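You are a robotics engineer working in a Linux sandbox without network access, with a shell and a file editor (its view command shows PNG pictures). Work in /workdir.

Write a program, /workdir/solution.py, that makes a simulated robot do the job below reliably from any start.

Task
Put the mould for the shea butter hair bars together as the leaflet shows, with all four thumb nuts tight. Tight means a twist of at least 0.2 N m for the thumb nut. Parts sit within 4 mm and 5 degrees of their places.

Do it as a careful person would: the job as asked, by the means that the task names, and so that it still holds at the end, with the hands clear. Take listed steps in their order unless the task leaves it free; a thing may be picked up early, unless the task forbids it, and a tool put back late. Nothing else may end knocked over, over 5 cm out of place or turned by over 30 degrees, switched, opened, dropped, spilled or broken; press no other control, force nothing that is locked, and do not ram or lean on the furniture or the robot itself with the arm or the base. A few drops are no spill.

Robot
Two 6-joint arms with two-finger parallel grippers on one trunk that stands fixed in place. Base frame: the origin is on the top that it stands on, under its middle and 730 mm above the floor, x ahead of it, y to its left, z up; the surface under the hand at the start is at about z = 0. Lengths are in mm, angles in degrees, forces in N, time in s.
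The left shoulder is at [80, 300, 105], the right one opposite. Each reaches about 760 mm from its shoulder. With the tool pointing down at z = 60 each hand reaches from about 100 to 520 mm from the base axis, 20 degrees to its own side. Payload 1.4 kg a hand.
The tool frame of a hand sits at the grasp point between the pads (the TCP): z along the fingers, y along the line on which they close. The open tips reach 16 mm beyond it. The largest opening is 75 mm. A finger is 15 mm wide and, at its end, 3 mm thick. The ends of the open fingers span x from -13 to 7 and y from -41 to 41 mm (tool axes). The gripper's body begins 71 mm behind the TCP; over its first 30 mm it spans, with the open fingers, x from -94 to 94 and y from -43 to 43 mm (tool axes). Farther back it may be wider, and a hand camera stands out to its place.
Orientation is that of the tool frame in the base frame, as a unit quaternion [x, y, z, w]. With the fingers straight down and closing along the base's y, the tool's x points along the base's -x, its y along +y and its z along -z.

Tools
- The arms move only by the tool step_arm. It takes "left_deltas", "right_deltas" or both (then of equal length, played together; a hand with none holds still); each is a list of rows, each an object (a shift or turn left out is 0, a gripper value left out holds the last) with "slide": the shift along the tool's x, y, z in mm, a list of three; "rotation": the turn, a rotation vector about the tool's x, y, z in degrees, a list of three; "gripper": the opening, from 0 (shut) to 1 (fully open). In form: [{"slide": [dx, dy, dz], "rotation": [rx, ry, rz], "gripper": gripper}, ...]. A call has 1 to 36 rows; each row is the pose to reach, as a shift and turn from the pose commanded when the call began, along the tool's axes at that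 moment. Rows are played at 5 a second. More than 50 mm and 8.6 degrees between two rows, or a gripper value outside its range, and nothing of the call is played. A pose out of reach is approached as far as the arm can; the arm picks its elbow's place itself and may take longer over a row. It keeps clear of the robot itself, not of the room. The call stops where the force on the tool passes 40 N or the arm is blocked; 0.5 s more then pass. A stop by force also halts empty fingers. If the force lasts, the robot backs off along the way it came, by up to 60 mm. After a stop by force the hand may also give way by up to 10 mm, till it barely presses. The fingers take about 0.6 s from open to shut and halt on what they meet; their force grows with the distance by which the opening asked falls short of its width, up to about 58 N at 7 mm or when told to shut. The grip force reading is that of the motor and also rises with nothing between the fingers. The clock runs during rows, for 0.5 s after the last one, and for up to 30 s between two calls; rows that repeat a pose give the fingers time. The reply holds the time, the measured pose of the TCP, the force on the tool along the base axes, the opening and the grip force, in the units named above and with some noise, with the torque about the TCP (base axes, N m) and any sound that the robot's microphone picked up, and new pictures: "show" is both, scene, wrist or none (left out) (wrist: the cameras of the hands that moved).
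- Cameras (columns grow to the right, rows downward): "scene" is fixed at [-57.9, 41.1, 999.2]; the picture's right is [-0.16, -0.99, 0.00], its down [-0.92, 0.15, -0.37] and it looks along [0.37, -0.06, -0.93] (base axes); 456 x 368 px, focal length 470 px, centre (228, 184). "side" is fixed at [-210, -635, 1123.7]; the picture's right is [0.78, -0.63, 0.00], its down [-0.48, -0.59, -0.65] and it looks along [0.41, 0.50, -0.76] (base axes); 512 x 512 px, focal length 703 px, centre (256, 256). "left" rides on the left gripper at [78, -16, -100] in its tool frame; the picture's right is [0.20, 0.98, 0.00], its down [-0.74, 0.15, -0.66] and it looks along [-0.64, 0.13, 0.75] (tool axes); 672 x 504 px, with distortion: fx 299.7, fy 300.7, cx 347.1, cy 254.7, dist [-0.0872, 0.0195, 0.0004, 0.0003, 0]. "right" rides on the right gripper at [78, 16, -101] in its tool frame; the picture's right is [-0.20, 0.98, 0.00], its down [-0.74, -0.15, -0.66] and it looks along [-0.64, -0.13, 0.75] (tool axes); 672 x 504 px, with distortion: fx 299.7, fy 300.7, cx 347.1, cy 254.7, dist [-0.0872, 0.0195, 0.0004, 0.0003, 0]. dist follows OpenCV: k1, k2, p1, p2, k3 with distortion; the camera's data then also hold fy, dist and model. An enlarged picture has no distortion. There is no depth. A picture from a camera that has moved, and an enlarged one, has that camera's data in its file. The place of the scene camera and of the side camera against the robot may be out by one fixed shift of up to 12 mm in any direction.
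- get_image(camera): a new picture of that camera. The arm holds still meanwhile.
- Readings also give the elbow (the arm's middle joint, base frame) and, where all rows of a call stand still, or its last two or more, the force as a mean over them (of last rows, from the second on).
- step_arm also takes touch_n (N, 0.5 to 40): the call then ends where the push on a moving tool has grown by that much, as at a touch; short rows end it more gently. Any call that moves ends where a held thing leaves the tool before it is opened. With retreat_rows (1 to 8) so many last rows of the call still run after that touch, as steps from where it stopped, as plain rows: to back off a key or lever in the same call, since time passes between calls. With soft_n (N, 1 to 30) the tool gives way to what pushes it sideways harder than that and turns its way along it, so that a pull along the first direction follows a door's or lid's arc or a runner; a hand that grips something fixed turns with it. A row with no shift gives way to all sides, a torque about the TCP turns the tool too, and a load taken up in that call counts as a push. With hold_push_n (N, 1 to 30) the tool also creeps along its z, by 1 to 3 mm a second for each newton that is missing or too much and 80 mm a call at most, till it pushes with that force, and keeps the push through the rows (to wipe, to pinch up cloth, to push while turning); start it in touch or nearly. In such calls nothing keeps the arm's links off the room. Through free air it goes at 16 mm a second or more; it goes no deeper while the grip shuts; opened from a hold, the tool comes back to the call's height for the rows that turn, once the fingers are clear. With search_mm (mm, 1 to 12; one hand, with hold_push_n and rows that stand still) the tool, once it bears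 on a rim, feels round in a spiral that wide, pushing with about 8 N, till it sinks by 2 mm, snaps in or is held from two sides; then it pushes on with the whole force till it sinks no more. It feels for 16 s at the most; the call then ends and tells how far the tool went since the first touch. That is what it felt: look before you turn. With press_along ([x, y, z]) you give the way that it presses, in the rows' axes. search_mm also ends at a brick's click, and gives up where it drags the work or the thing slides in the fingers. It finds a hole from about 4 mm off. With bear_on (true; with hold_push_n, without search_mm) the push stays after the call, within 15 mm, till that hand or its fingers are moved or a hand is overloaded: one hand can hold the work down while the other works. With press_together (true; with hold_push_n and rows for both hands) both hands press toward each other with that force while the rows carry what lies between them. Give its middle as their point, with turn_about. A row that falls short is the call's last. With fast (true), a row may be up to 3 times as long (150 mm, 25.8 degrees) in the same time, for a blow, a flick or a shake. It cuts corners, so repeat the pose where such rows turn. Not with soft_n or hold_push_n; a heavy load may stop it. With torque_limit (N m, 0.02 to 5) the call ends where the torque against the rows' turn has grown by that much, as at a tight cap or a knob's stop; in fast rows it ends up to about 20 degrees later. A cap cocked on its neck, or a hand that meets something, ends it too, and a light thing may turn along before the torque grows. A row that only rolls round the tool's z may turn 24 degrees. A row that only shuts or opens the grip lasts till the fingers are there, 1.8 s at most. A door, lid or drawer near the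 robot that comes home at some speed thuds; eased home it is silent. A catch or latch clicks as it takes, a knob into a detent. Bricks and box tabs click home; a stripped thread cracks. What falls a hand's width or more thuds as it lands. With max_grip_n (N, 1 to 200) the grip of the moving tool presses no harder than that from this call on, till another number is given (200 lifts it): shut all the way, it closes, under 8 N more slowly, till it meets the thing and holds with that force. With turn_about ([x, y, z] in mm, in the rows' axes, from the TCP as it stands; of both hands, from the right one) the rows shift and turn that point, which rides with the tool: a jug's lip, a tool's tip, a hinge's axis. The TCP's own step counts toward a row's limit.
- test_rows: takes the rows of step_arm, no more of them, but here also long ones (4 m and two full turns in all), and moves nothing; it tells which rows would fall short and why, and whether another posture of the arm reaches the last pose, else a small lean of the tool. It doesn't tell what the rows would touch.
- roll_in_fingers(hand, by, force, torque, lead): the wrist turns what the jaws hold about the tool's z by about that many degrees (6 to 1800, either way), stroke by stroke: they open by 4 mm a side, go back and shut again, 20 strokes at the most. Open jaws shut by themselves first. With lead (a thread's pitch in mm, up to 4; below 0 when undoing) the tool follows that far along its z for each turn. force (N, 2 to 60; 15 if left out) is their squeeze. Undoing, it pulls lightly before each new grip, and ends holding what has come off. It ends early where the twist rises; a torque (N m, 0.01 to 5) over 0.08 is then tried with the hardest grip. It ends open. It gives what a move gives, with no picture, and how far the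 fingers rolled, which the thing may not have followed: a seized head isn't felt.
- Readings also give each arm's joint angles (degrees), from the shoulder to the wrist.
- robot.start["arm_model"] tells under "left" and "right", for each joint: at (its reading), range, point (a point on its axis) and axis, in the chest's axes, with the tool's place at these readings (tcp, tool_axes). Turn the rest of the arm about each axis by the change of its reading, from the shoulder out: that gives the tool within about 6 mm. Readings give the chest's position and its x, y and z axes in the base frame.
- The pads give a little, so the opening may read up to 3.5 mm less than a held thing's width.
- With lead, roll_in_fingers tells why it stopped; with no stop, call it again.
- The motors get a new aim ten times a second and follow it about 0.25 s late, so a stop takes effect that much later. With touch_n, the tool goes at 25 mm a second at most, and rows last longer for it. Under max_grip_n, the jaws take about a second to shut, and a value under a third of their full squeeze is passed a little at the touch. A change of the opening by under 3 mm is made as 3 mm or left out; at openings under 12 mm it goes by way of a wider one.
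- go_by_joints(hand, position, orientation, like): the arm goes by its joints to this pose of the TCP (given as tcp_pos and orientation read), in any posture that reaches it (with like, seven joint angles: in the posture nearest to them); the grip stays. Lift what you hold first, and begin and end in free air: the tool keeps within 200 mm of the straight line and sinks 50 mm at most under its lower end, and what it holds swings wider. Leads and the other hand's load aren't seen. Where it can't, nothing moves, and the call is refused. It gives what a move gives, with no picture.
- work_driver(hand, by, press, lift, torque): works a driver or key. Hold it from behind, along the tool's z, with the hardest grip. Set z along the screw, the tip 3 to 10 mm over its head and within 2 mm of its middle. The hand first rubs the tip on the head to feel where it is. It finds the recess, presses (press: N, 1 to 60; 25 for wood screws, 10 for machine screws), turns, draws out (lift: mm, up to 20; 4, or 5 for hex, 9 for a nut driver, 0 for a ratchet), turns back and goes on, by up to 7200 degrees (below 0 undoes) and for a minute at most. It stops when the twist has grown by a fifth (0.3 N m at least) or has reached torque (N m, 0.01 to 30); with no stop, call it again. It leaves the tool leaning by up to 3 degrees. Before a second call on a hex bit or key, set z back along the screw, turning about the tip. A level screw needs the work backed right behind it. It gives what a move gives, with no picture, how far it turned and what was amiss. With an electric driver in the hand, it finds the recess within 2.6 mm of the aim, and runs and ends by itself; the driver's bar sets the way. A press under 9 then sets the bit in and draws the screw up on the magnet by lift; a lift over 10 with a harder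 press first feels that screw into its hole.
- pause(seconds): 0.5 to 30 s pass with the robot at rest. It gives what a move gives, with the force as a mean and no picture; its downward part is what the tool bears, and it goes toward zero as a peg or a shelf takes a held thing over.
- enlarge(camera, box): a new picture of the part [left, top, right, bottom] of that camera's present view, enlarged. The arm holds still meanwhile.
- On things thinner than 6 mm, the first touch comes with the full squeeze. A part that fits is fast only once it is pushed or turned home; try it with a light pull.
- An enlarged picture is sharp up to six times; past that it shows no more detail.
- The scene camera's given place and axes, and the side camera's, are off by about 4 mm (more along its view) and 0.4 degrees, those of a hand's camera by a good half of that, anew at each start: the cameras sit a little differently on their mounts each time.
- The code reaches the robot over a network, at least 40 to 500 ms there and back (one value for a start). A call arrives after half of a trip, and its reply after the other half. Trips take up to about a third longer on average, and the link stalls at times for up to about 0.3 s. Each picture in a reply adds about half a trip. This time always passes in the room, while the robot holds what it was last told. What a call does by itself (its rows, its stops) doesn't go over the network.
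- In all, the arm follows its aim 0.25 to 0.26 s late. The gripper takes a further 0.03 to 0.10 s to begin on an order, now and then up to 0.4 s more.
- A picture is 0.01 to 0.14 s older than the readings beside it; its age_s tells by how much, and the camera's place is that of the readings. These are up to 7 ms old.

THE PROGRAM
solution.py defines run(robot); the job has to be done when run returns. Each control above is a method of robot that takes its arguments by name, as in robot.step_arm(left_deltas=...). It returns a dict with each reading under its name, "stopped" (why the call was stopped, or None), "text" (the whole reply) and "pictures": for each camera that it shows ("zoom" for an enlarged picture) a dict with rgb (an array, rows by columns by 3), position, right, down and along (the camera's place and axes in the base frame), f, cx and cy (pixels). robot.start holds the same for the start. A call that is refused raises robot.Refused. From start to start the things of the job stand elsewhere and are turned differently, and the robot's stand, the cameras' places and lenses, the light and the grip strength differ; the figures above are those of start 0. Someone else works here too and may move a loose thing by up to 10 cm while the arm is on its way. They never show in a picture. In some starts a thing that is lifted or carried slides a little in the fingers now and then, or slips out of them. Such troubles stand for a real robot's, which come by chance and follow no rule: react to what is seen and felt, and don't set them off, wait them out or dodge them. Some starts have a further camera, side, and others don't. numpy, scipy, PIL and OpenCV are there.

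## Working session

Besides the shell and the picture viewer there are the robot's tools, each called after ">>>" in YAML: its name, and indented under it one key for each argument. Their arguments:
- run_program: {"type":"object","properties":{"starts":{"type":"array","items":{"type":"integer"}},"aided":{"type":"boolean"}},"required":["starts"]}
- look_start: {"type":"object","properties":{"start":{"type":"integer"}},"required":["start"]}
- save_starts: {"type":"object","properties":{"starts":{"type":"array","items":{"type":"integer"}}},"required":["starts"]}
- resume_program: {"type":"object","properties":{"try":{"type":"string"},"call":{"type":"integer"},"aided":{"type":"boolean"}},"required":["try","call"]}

Start 0 reads:
time_s: 0.0
left_tcp_pos: [399.5, 291.4, 115.8]
left_orientation: [-0.003, 1.0, -0.011, 0.001]
left_contact_force: [-0.8, 0.4, 0.0]
left_moment: [-0.01, 0.02, 0.03]
left_width: 75.1
left_finger_force: 0.1
left_joint angles: [0.7, 24.8, 0.0, 76.3, 78.7, 88.7, 1.0]
left_elbow: [190.9, 298.1, 345.1]
right_tcp_pos: [400.5, -292.9, 122.5]
right_orientation: [0.004, 1.0, 0.009, -0.002]
right_contact_force: [-0.1, 0.2, -0.5]
right_moment: [0.04, -0.01, 0.02]
right_width: 75.1
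right_finger_force: 0.1
right_joint angles: [0.6, 25.6, 0.0, 73.7, 81.0, 89.0, 0.9]
right_elbow: [194.0, -299.0, 343.2]
chest position: [0.0, 0.0, 105.0]
chest axes: [[1.0, 0.0, 0.0], [0.0, 1.0, 0.0], [0.0, 0.0, 1.0]]
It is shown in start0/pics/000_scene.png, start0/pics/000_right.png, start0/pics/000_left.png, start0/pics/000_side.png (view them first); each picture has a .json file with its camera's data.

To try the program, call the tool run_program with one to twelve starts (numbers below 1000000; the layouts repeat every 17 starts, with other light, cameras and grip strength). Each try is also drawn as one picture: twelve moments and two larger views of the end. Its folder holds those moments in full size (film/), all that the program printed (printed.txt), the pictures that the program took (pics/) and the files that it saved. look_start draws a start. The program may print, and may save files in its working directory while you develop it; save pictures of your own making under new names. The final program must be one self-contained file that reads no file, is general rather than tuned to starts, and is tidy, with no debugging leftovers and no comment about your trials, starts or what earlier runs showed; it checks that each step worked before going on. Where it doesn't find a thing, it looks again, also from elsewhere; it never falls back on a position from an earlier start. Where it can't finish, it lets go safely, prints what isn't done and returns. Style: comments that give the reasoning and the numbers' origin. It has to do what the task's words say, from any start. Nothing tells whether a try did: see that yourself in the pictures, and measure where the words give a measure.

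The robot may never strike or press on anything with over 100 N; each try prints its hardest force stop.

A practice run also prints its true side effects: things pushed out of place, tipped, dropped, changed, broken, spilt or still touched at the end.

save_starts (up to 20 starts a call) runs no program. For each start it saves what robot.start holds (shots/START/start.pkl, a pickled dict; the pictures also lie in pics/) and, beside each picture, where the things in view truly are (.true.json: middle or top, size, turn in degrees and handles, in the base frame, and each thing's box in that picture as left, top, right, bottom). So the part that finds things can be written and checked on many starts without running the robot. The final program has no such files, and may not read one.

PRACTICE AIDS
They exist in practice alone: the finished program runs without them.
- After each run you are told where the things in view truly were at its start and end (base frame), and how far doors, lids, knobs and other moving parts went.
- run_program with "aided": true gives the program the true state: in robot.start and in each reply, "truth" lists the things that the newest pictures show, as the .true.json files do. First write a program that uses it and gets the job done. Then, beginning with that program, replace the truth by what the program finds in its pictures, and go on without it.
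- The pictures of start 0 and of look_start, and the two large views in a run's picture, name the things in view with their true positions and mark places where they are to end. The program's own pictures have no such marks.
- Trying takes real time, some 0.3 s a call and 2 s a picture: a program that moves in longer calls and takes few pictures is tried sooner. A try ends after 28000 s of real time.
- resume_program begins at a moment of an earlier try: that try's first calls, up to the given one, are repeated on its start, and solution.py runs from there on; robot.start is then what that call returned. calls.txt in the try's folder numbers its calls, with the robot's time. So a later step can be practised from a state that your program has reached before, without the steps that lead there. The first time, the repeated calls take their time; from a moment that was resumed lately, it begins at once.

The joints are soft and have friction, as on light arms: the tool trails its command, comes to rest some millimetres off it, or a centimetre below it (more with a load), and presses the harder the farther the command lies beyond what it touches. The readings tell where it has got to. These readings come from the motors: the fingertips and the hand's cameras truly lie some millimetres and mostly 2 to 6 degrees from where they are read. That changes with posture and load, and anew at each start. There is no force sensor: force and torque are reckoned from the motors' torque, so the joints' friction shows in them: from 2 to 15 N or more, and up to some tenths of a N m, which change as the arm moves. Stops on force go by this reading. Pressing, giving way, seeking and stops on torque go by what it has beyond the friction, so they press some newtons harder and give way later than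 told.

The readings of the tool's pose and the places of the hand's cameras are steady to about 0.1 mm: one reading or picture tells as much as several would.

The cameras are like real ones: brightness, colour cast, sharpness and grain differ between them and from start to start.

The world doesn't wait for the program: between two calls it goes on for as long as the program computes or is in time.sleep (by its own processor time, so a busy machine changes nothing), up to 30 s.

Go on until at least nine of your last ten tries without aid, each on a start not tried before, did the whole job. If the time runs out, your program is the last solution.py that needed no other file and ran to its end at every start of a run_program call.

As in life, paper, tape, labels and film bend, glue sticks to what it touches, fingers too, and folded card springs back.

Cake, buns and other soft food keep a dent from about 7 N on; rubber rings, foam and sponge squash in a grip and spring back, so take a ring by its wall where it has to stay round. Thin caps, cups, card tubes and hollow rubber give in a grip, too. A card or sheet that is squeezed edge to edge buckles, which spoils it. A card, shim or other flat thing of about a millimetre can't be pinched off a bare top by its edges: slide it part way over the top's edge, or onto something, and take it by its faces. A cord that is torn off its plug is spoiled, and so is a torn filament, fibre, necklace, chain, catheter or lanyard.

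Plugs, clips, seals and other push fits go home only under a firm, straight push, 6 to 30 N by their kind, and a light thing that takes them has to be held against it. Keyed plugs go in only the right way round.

```bash
cd /workdir; ls -laR . | head -50; nproc; free -g; python3 -c "import sys, numpy, scipy, cv2, PIL; print(sys.version, numpy.__version__, scipy.__version__, cv2.__version__, PIL.__version__)"; pip list 2>/dev/null
```

```text
.:
total 16
drwxr-xr-x  4 agent agent 4096 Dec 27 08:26 .
drwxr-xr-x 22 root  root  4096 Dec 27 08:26 ..
drwxr-xr-x  2 agent agent 4096 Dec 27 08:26 pics
drwxr-xr-x  3 agent agent 4096 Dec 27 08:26 start0

./pics:
total 8
drwxr-xr-x 2 agent agent 4096 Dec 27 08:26 .
drwxr-xr-x 4 agent agent 4096 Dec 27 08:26 ..

./start0:
total 12
drwxr-xr-x 3 agent agent 4096 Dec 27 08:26 .
drwxr-xr-x 4 agent agent 4096 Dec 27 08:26 ..
drwxr-xr-x 2 agent agent 4096 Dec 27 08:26 pics

./start0/pics:
total 1592
drwxr-xr-x 2 agent agent   4096 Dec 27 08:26 .
drwxr-xr-x 3 agent agent   4096 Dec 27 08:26 ..
-rw-r--r-- 1 agent agent    274 Jan  1  1970 000_left.json
-rw-r--r-- 1 agent agent 410084 Jan  1  1970 000_left.png
-rw-r--r-- 1 agent agent    273 Jan  1  1970 000_right.json
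-rw-r--r-- 1 agent agent 485412 Jan  1  1970 000_right.png
-rw-r--r-- 1 agent agent    195 Jan  1  1970 000_scene.json
-rw-r--r-- 1 agent agent 247062 Jan  1  1970 000_scene.png
-rw-r--r-- 1 agent agent    196 Jan  1  1970 000_side.json
-rw-r--r-- 1 agent agent 450829 Jan  1  1970 000_side.png
2
               total        used        free      shared  buff/cache   available
Mem:               3           0           3           0           0           3
Swap:              0           0           0
3.13.15 (main, Aug  5 2026, 12:25:43) [GCC 15.3.0] 2.3.5 1.16.1 4.12.0 12.3.0
```

View /workdir/start0/pics/000_scene.png

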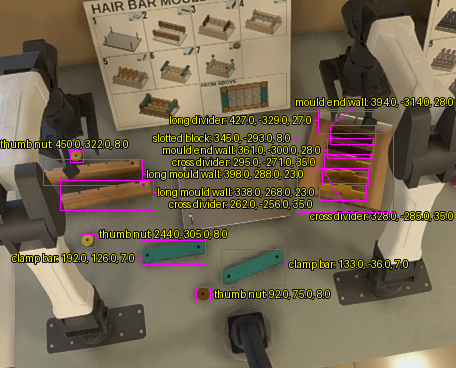

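View /workdir/start0/pics/000_side.png

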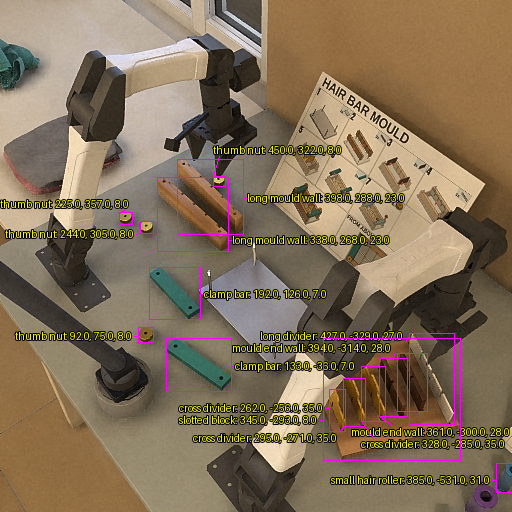

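View /workdir/start0/pics/000_left.png

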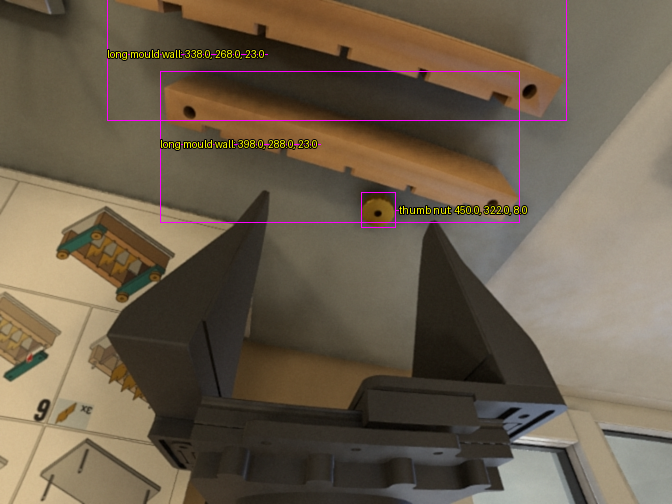

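View /workdir/start0/pics/000_right.png

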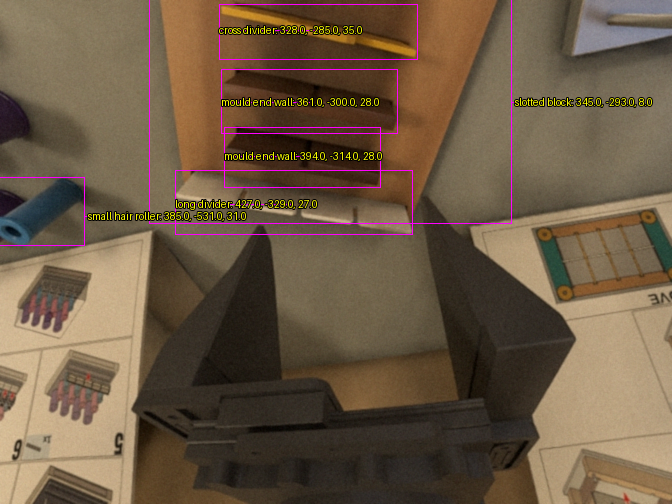

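>>> save_starts:
  starts: [0,1,2,3,4,5,6,7,8,9,10,11,12,13,14,15,16]

```text
shots/0: start.pkl, pics/000_scene.true.json, pics/000_right.true.json, pics/000_left.true.json, pics/000_side.true.json
shots/1: start.pkl, pics/000_scene.true.json, pics/000_right.true.json, pics/000_left.true.json, pics/000_side.true.json
shots/2: start.pkl, pics/000_scene.true.json, pics/000_right.true.json, pics/000_left.true.json, pics/000_side.true.json
shots/3: start.pkl, pics/000_scene.true.json, pics/000_right.true.json, pics/000_left.true.json, pics/000_side.true.json
shots/4: start.pkl, pics/000_scene.true.json, pics/000_right.true.json, pics/000_left.true.json, pics/000_side.true.json
shots/5: start.pkl, pics/000_scene.true.json, pics/000_right.true.json, pics/000_left.true.json, pics/000_side.true.json
shots/6: start.pkl, pics/000_scene.true.json, pics/000_right.true.json, pics/000_left.true.json, pics/000_side.true.json
shots/7: start.pkl, pics/000_scene.true.json, pics/000_right.true.json, pics/000_left.true.json, pics/000_side.true.json
shots/8: start.pkl, pics/000_scene.true.json, pics/000_right.true.json, pics/000_left.true.json, pics/000_side.true.json
shots/9: start.pkl, pics/000_scene.true.json, pics/000_right.true.json, pics/000_left.true.json, pics/000_side.true.json
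shots/10: start.pkl, pics/000_scene.true.json, pics/000_right.true.json, pics/000_left.true.json, pics/000_side.true.json
shots/11: start.pkl, pics/000_scene.true.json, pics/000_right.true.json, pics/000_left.true.json, pics/000_side.true.json
shots/12: start.pkl, pics/000_scene.true.json, pics/000_right.true.json, pics/000_left.true.json, pics/000_side.true.json
shots/13: start.pkl, pics/000_scene.true.json, pics/000_right.true.json, pics/000_left.true.json, pics/000_side.true.json
shots/14: start.pkl, pics/000_scene.true.json, pics/000_right.true.json, pics/000_left.true.json, pics/000_side.true.json
shots/15: start.pkl, pics/000_scene.true.json, pics/000_right.true.json, pics/000_left.true.json, pics/000_side.true.json
shots/16: start.pkl, pics/000_scene.true.json, pics/000_right.true.json, pics/000_left.true.json, pics/000_side.true.json
```

```bash
cd /workdir; cat start0/pics/*.json; ls -R shots | head -40
```

```text
{"position": [321.6, 277.1, 216.7], "right": [-0.2076, 0.9779, -0.0233], "down": [0.7362, 0.1718, 0.6546], "along": [0.6442, 0.1187, -0.7556], "f": 299.7, "cx": 347.1, "cy": 254.7, "fy": 300.7, "dist": [-0.0872, 0.0195, 0.0004, 0.0003, 0], "model": "radial", "age_s": 0.125}{"position": [322.5, -277.7, 224.8], "right": [0.21, 0.9776, 0.0165], "down": [0.7406, -0.1701, 0.6502], "along": [0.6383, -0.1243, -0.7597], "f": 299.7, "cx": 347.1, "cy": 254.7, "fy": 300.7, "dist": [-0.0872, 0.0195, 0.0004, 0.0003, 0], "model": "radial", "age_s": 0.107}{"position": [-57.9, 41.1, 999.2], "right": [-0.1587, -0.9873, 0.0], "down": [-0.9163, 0.1473, -0.3724], "along": [0.3676, -0.0591, -0.9281], "f": 469.5, "cx": 228.0, "cy": 184.0, "age_s": 0.103}{"position": [-210.0, -635.0, 1123.7], "right": [0.7769, -0.6296, 0.0], "down": [-0.4807, -0.5931, -0.6459], "along": [0.4067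, 0.5018, -0.7634], "f": 703.4, "cx": 256.0, "cy": 256.0, "age_s": 0.1}shots:
0
1
10
11
12
13
14
15
16
2
3
4
5
6
7
8
9

shots/0:
pics
start.pkl

shots/0/pics:
000_left.json
000_left.png
000_left.true.json
000_right.json
000_right.png
000_right.true.json
000_scene.json
000_scene.png
000_scene.true.json
000_side.json
000_side.png
000_side.true.json

shots/1:
pics
start.pkl
```

```bash
cd /workdir; cat shots/0/pics/000_scene.true.json; echo; cat shots/0/pics/000_side.true.json; echo; python3 -c "
import pickle
s=pickle.load(open('shots/0/start.pkl','rb'))
for k,v in s.items():
    if k=='pictures':
        for c,p in v.items(): print(c,{a:(b if a!='rgb' else b.shape) for a,b in p.items()})
    else: print(k,':',v)
"
```

```text
{"time_s": 0.0, "things": [{"name": "long mould wall", "centre": [338.0, 268.0, 23.0], "size": [222.0, 20.0, 45.0], "yaw": 92.0, "tilt": 0, "foot_top_z": [0.0, 45.0], "box": [60, 180, 153, 210]}, {"name": "mould end wall", "centre": [361.0, -300.0, 28.0], "size": [96.0, 8.0, 45.0], "yaw": -114.0, "tilt": 0, "foot_top_z": [5.0, 50.0], "box": [327, 138, 373, 158]}, {"name": "clamp bar", "centre": [133.0, -36.0, 7.0], "size": [134.0, 28.0, 14.0], "yaw": 103.0, "tilt": 0, "foot_top_z": [0.0, 14.0], "box": [221, 249, 285, 285]}, {"name": "long mould wall", "centre": [398.0, 288.0, 23.0], "size": [222.0, 20.0, 45.0], "yaw": 88.0, "tilt": 0, "foot_top_z": [0.0, 45.0], "box": [43, 159, 142, 185]}, {"name": "mould end wall", "centre": [394.0, -314.0, 28.0], "size": [96.0, 8.0, 45.0], "yaw": -114.0, "tilt": 0, "foot_top_z": [5.0, 50.0], "box": [330, 125, 375, 144]}, {"name": "clamp bar", "centre": [192.0, 126.0, 7.0], "size": [134.0, 28.0, 14.0], "yaw": -89.0, "tilt": 0, "foot_top_z": [0.0, 14.0], "box": [141, 240, 205, 264]}, {"name": "long divider", "centre":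 [427.0, -329.0, 27.0], "size": [166.0, 3.0, 44.0], "yaw": -114.0, "tilt": 0, "foot_top_z": [5.0, 49.0], "box": [318, 109, 393, 133]}, {"name": "cross divider", "centre": [262.0, -256.0, 35.0], "size": [96.0, 3.0, 60.0], "yaw": -114.0, "tilt": 0, "foot_top_z": [5.0, 65.0], "box": [319, 183, 366, 200]}, {"name": "cross divider", "centre": [295.0, -271.0, 35.0], "size": [96.0, 3.0, 60.0], "yaw": -114.0, "tilt": 0, "foot_top_z": [5.0, 65.0], "box": [322, 168, 368, 185]}, {"name": "cross divider", "centre": [328.0, -285.0, 35.0], "size": [96.0, 3.0, 60.0], "yaw": -114.0, "tilt": 0, "foot_top_z": [5.0, 65.0], "box": [324, 154, 371, 171]}, {"name": "thumb nut", "centre": [92.0, 75.0, 8.0], "size": [27.0, 27.0, 15.0], "yaw": -82.0, "tilt": 0, "foot_top_z": [0.0, 15.0], "box": [196, 287, 210, 301]}, {"name": "thumb nut", "centre": [225.0, 357.0, 8.0], "size": [27.0, 27.0, 15.0], "yaw": 3.0, "tilt": 0, "foot_top_z": [0.0, 15.0]}, {"name": "thumb nut", "centre": [450.0, 322.0, 8.0], "size": [27.0, 27.0, 15.0], "yaw": -56.0, "tilt": 0, "foot_top_z": [0.0, 15.0], "box": [70, 150, 83, 162]}, {"name": "thumb nut", "centre": [244.0, 305.0, 8.0], "size": [27.0, 27.0, 15.0], "yaw": 145.0, "tilt": 0, "foot_top_z": [0.0, 15.0], "box": [81, 234, 95, 247]}, {"name": "slotted block", "centre": [345.0, -293.0, 8.0], "size": [212.0, 184.0, 16.0], "yaw": -24.0, "tilt": 0, "foot_top_z": [0.0, 16.0], "box": [297, 111, 393, 212]}, {"name": "small hair roller", "centre": [385.0, -531.0, 31.0], "size": [23.0, 22.0, 62.0], "yaw": -180.0, "tilt": 0, "foot_top_z": [0.0, 62.0]}]}
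{"time_s": 0.0, "things": [{"name": "long mould wall", "centre": [338.0, 268.0, 23.0], "size": [222.0, 20.0, 45.0], "yaw": 92.0, "tilt": 0, "foot_top_z": [0.0, 45.0], "box": [157, 177, 228, 251]}, {"name": "mould end wall", "centre": [361.0, -300.0, 28.0], "size": [96.0, 8.0, 45.0], "yaw": -114.0, "tilt": 0, "foot_top_z": [5.0, 50.0], "box": [379, 358, 407, 416]}, {"name": "clamp bar", "centre": [133.0, -36.0, 7.0], "size": [134.0, 28.0, 14.0], "yaw": 103.0, "tilt": 0, "foot_top_z": [0.0, 14.0], "box": [166, 338, 231, 391]}, {"name": "long mould wall", "centre": [398.0, 288.0, 23.0], "size": [222.0, 20.0, 45.0], "yaw": 88.0, "tilt": 0, "foot_top_z": [0.0, 45.0], "box": [177, 159, 243, 234]}, {"name": "mould end wall", "centre": [394.0, -314.0, 28.0], "size": [96.0, 8.0, 45.0], "yaw": -114.0, "tilt": 0, "foot_top_z": [5.0, 50.0], "box": [397, 353, 427, 411]}, {"name": "clamp bar", "centre": [192.0, 126.0, 7.0], "size": [134.0, 28.0, 14.0], "yaw": -89.0, "tilt": 0, "foot_top_z": [0.0, 14.0], "box": [149, 267, 200, 319]}, {"name": "long divider", "centre": [427.0, -329.0, 27.0], "size": [166.0, 3.0, 44.0], "yaw": -114.0, "tilt": 0, "foot_top_z": [5.0, 49.0], "box": [409, 333, 454, 424]}, {"name": "cross divider", "centre": [262.0, -256.0, 35.0], "size": [96.0, 3.0, 60.0], "yaw": -114.0, "tilt": 0, "foot_top_z": [5.0, 65.0], "box": [329, 389, 345, 431]}, {"name": "cross divider", "centre": [295.0, -271.0, 35.0], "size": [96.0, 3.0, 60.0], "yaw": -114.0, "tilt": 0, "foot_top_z": [5.0, 65.0], "box": [343, 378, 365, 426]}, {"name": "cross divider", "centre": [328.0, -285.0, 35.0], "size": [96.0, 3.0, 60.0], "yaw": -114.0, "tilt": 0, "foot_top_z": [5.0, 65.0], "box": [361, 366, 385, 421]}, {"name": "thumb nut", "centre": [92.0, 75.0, 8.0], "size": [27.0, 27.0, 15.0], "yaw": -82.0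, "tilt": 0, "foot_top_z": [0.0, 15.0], "box": [138, 327, 153, 342]}, {"name": "thumb nut", "centre": [225.0, 357.0, 8.0], "size": [27.0, 27.0, 15.0], "yaw": 3.0, "tilt": 0, "foot_top_z": [0.0, 15.0], "box": [119, 212, 132, 224]}, {"name": "thumb nut", "centre": [450.0, 322.0, 8.0], "size": [27.0, 27.0, 15.0], "yaw": -56.0, "tilt": 0, "foot_top_z": [0.0, 15.0], "box": [213, 176, 225, 186]}, {"name": "thumb nut", "centre": [244.0, 305.0, 8.0], "size": [27.0, 27.0, 15.0], "yaw": 145.0, "tilt": 0, "foot_top_z": [0.0, 15.0], "box": [140, 221, 153, 233]}, {"name": "slotted block", "centre": [345.0, -293.0, 8.0], "size": [212.0, 184.0, 16.0], "yaw": -24.0, "tilt": 0, "foot_top_z": [0.0, 16.0], "box": [323, 338, 460, 460]}, {"name": "small hair roller", "centre": [385.0, -531.0, 31.0], "size": [23.0, 22.0, 62.0], "yaw": -180.0, "tilt": 0, "foot_top_z": [0.0, 62.0], "box": [496, 463, 512, 492]}]}
stopped : None
text : time_s: 0.0
left_tcp_pos: [399.5, 291.4, 115.8]
left_orientation: [-0.003, 1.0, -0.011, 0.001]
left_contact_force: [-0.8, 0.4, 0.0]
left_moment: [-0.01, 0.02, 0.03]
left_width: 75.1
left_finger_force: 0.1
left_joint angles: [0.7, 24.8, 0.0, 76.3, 78.7, 88.7, 1.0]
left_elbow: [190.9, 298.1, 345.1]
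right_tcp_pos: [400.5, -292.9, 122.5]
right_orientation: [0.004, 1.0, 0.009, -0.002]
right_contact_force: [-0.1, 0.2, -0.5]
right_moment: [0.04, -0.01, 0.02]
right_width: 75.1
right_finger_force: 0.1
right_joint angles: [0.6, 25.6, 0.0, 73.7, 81.0, 89.0, 0.9]
right_elbow: [194.0, -299.0, 343.2]
chest position: [0.0, 0.0, 105.0]
chest axes: [[1.0, 0.0, 0.0], [0.0, 1.0, 0.0], [0.0, 0.0, 1.0]]
time_s : 0.0
left_tcp_pos : [399.5, 291.4, 115.8]
left_orientation : [-0.003, 1.0, -0.011, 0.001]
left_contact_force : [-0.8, 0.4, 0.0]
left_moment : [-0.01, 0.02, 0.03]
left_width : 75.1
left_finger_force : 0.1
left_joint angles : [0.7, 24.8, 0.0, 76.3, 78.7, 88.7, 1.0]
left_elbow : [190.9, 298.1, 345.1]
right_tcp_pos : [400.5, -292.9, 122.5]
right_orientation : [0.004, 1.0, 0.009, -0.002]
right_contact_force : [-0.1, 0.2, -0.5]
right_moment : [0.04, -0.01, 0.02]
right_width : 75.1
right_finger_force : 0.1
right_joint angles : [0.6, 25.6, 0.0, 73.7, 81.0, 89.0, 0.9]
right_elbow : [194.0, -299.0, 343.2]
chest position : [0.0, 0.0, 105.0]
chest axes : [[1.0, 0.0, 0.0], [0.0, 1.0, 0.0], [0.0, 0.0, 1.0]]
scene {'position': array([-57.9,  41.1, 999.2]), 'right': array([-0.1587, -0.9873,  0.    ]), 'down': array([-0.9163,  0.1473, -0.3724]), 'along': array([ 0.3676, -0.0591, -0.9281]), 'f': 469.5, 'cx': 228.0, 'cy': 184.0, 'age_s': 0.103, 'rgb': (368, 456, 3)}
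right {'position': array([ 322.5, -277.7,  224.8]), 'right': array([0.21  , 0.9776, 0.0165]), 'down': array([ 0.7406, -0.1701,  0.6502]), 'along': array([ 0.6383, -0.1243, -0.7597]), 'f': 299.7, 'cx': 347.1, 'cy': 254.7, 'fy': 300.7, 'dist': array([-0.0872,  0.0195,  0.0004,  0.0003,  0.    ]), 'model': 'radial', 'age_s': 0.107, 'rgb': (504, 672, 3)}
left {'position': array([321.6, 277.1, 216.7]), 'right': array([-0.2076,  0.9779, -0.0233]), 'down': array([0.7362, 0.1718, 0.6546]), 'along': array([ 0.6442,  0.1187, -0.7556]), 'f': 299.7, 'cx': 347.1, 'cy': 254.7, 'fy': 300.7, 'dist': array([-0.0872,  0.0195,  0.0004,  0.0003,  0.    ]), 'model': 'radial', 'age_s': 0.125, 'rgb': (504, 672, 3)}
side {'position': array([-210. , -635. , 1123.7]), 'right': array([ 0.7769, -0.6296,  0.    ]), 'down': array([-0.4807, -0.5931, -0.6459]), 'along': array([ 0.4067,  0.5018, -0.7634]), 'f': 703.4, 'cx': 256.0, 'cy': 256.0, 'age_s': 0.1, 'rgb': (512, 512, 3)}
arm_model : {'left': {'at': [0.65, 24.85, 0.0, 76.32, 78.68, 88.67, 0.96], 'range': [[-148.0, 173.0], [-88.0, 118.0], [0.0, 0.0], [2.0, 175.0], [-88.0, 88.0], [2.0, 178.0], [-118.0, 118.0]], 'point': [[60.0, 300.0, -40.9], [80.0, 299.7, 0.0], [80.0, 299.7, 0.0], [190.9, 298.5, 239.6], [442.9, 295.6, 251.0], [482.6, 295.2, 177.1], [443.2, 294.8, 141.7]], 'axis': [[0.0, 0.0, -1.0], [0.0114, 0.9999, 0.0], [0.0, 0.0, 0.0], [0.0114, 0.9999, 0.0], [0.0114, 0.9999, 0.0], [0.9999, -0.0114, 0.0026], [-0.0023, 0.0233, 0.9997]], 'slides': [False, False, False, False, False, False, False], 'tcp': [399.5, 291.5, 10.7], 'tool_axes': [[-1.0, -0.0054, -0.0022], [-0.0053, 0.9997, -0.0233], [0.0023, -0.0233, -0.9997]]}, 'right': {'at': [0.57, 25.64, 0.0, 73.68, 80.95, 88.96, 0.94], 'range': [[-148.0, 173.0], [-88.0, 118.0], [0.0, 0.0], [2.0, 175.0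], [-88.0, 88.0], [2.0, 178.0], [-118.0, 118.0]], 'point': [[60.0, -300.0, -40.9], [80.0, -299.8, 0.0], [80.0, -299.8, 0.0], [194.2, -298.6, 238.0], [445.7, -296.2, 257.5], [484.9, -295.8, 183.4], [445.2, -295.5, 148.3]], 'axis': [[0.0, 0.0, 1.0], [-0.0099, 1.0, 0.0], [0.0, 0.0, 0.0], [-0.0099, 1.0, 0.0], [-0.0099, 1.0, 0.0], [-0.9999, -0.0099, 0.0048], [-0.005, 0.0182, -0.9998]], 'slides': [False, False, False, False, False, False, False], 'tcp': [400.5, -292.9, 17.5], 'tool_axes': [[-1.0, 0.0065, 0.0051], [0.0066, 0.9998, 0.0181], [-0.005, 0.0182, -0.9998]]}}
```

```bash
cd /workdir; mkdir -p v; python3 -c "
from PIL import Image
ims=[Image.open(f'shots/{i}/pics/000_scene.png') for i in range(17)]
print([i.size for i in ims])
W,H=456,368
for k in range(3):
    m=Image.new('RGB',(W*3,H*2))
    for j,im in enumerate(ims[k*6:k*6+6]): m.paste(im,((j%3)*W,(j//3)*H))
    m.save(f'v/scenes{k}.png')
"
```

```text
[(456, 368), (456, 368), (456, 368), (456, 368), (456, 368), (456, 368), (456, 368), (456, 368), (456, 368), (456, 368), (456, 368), (456, 368), (456, 368), (456, 368), (456, 368), (456, 368), (456, 368)]
```

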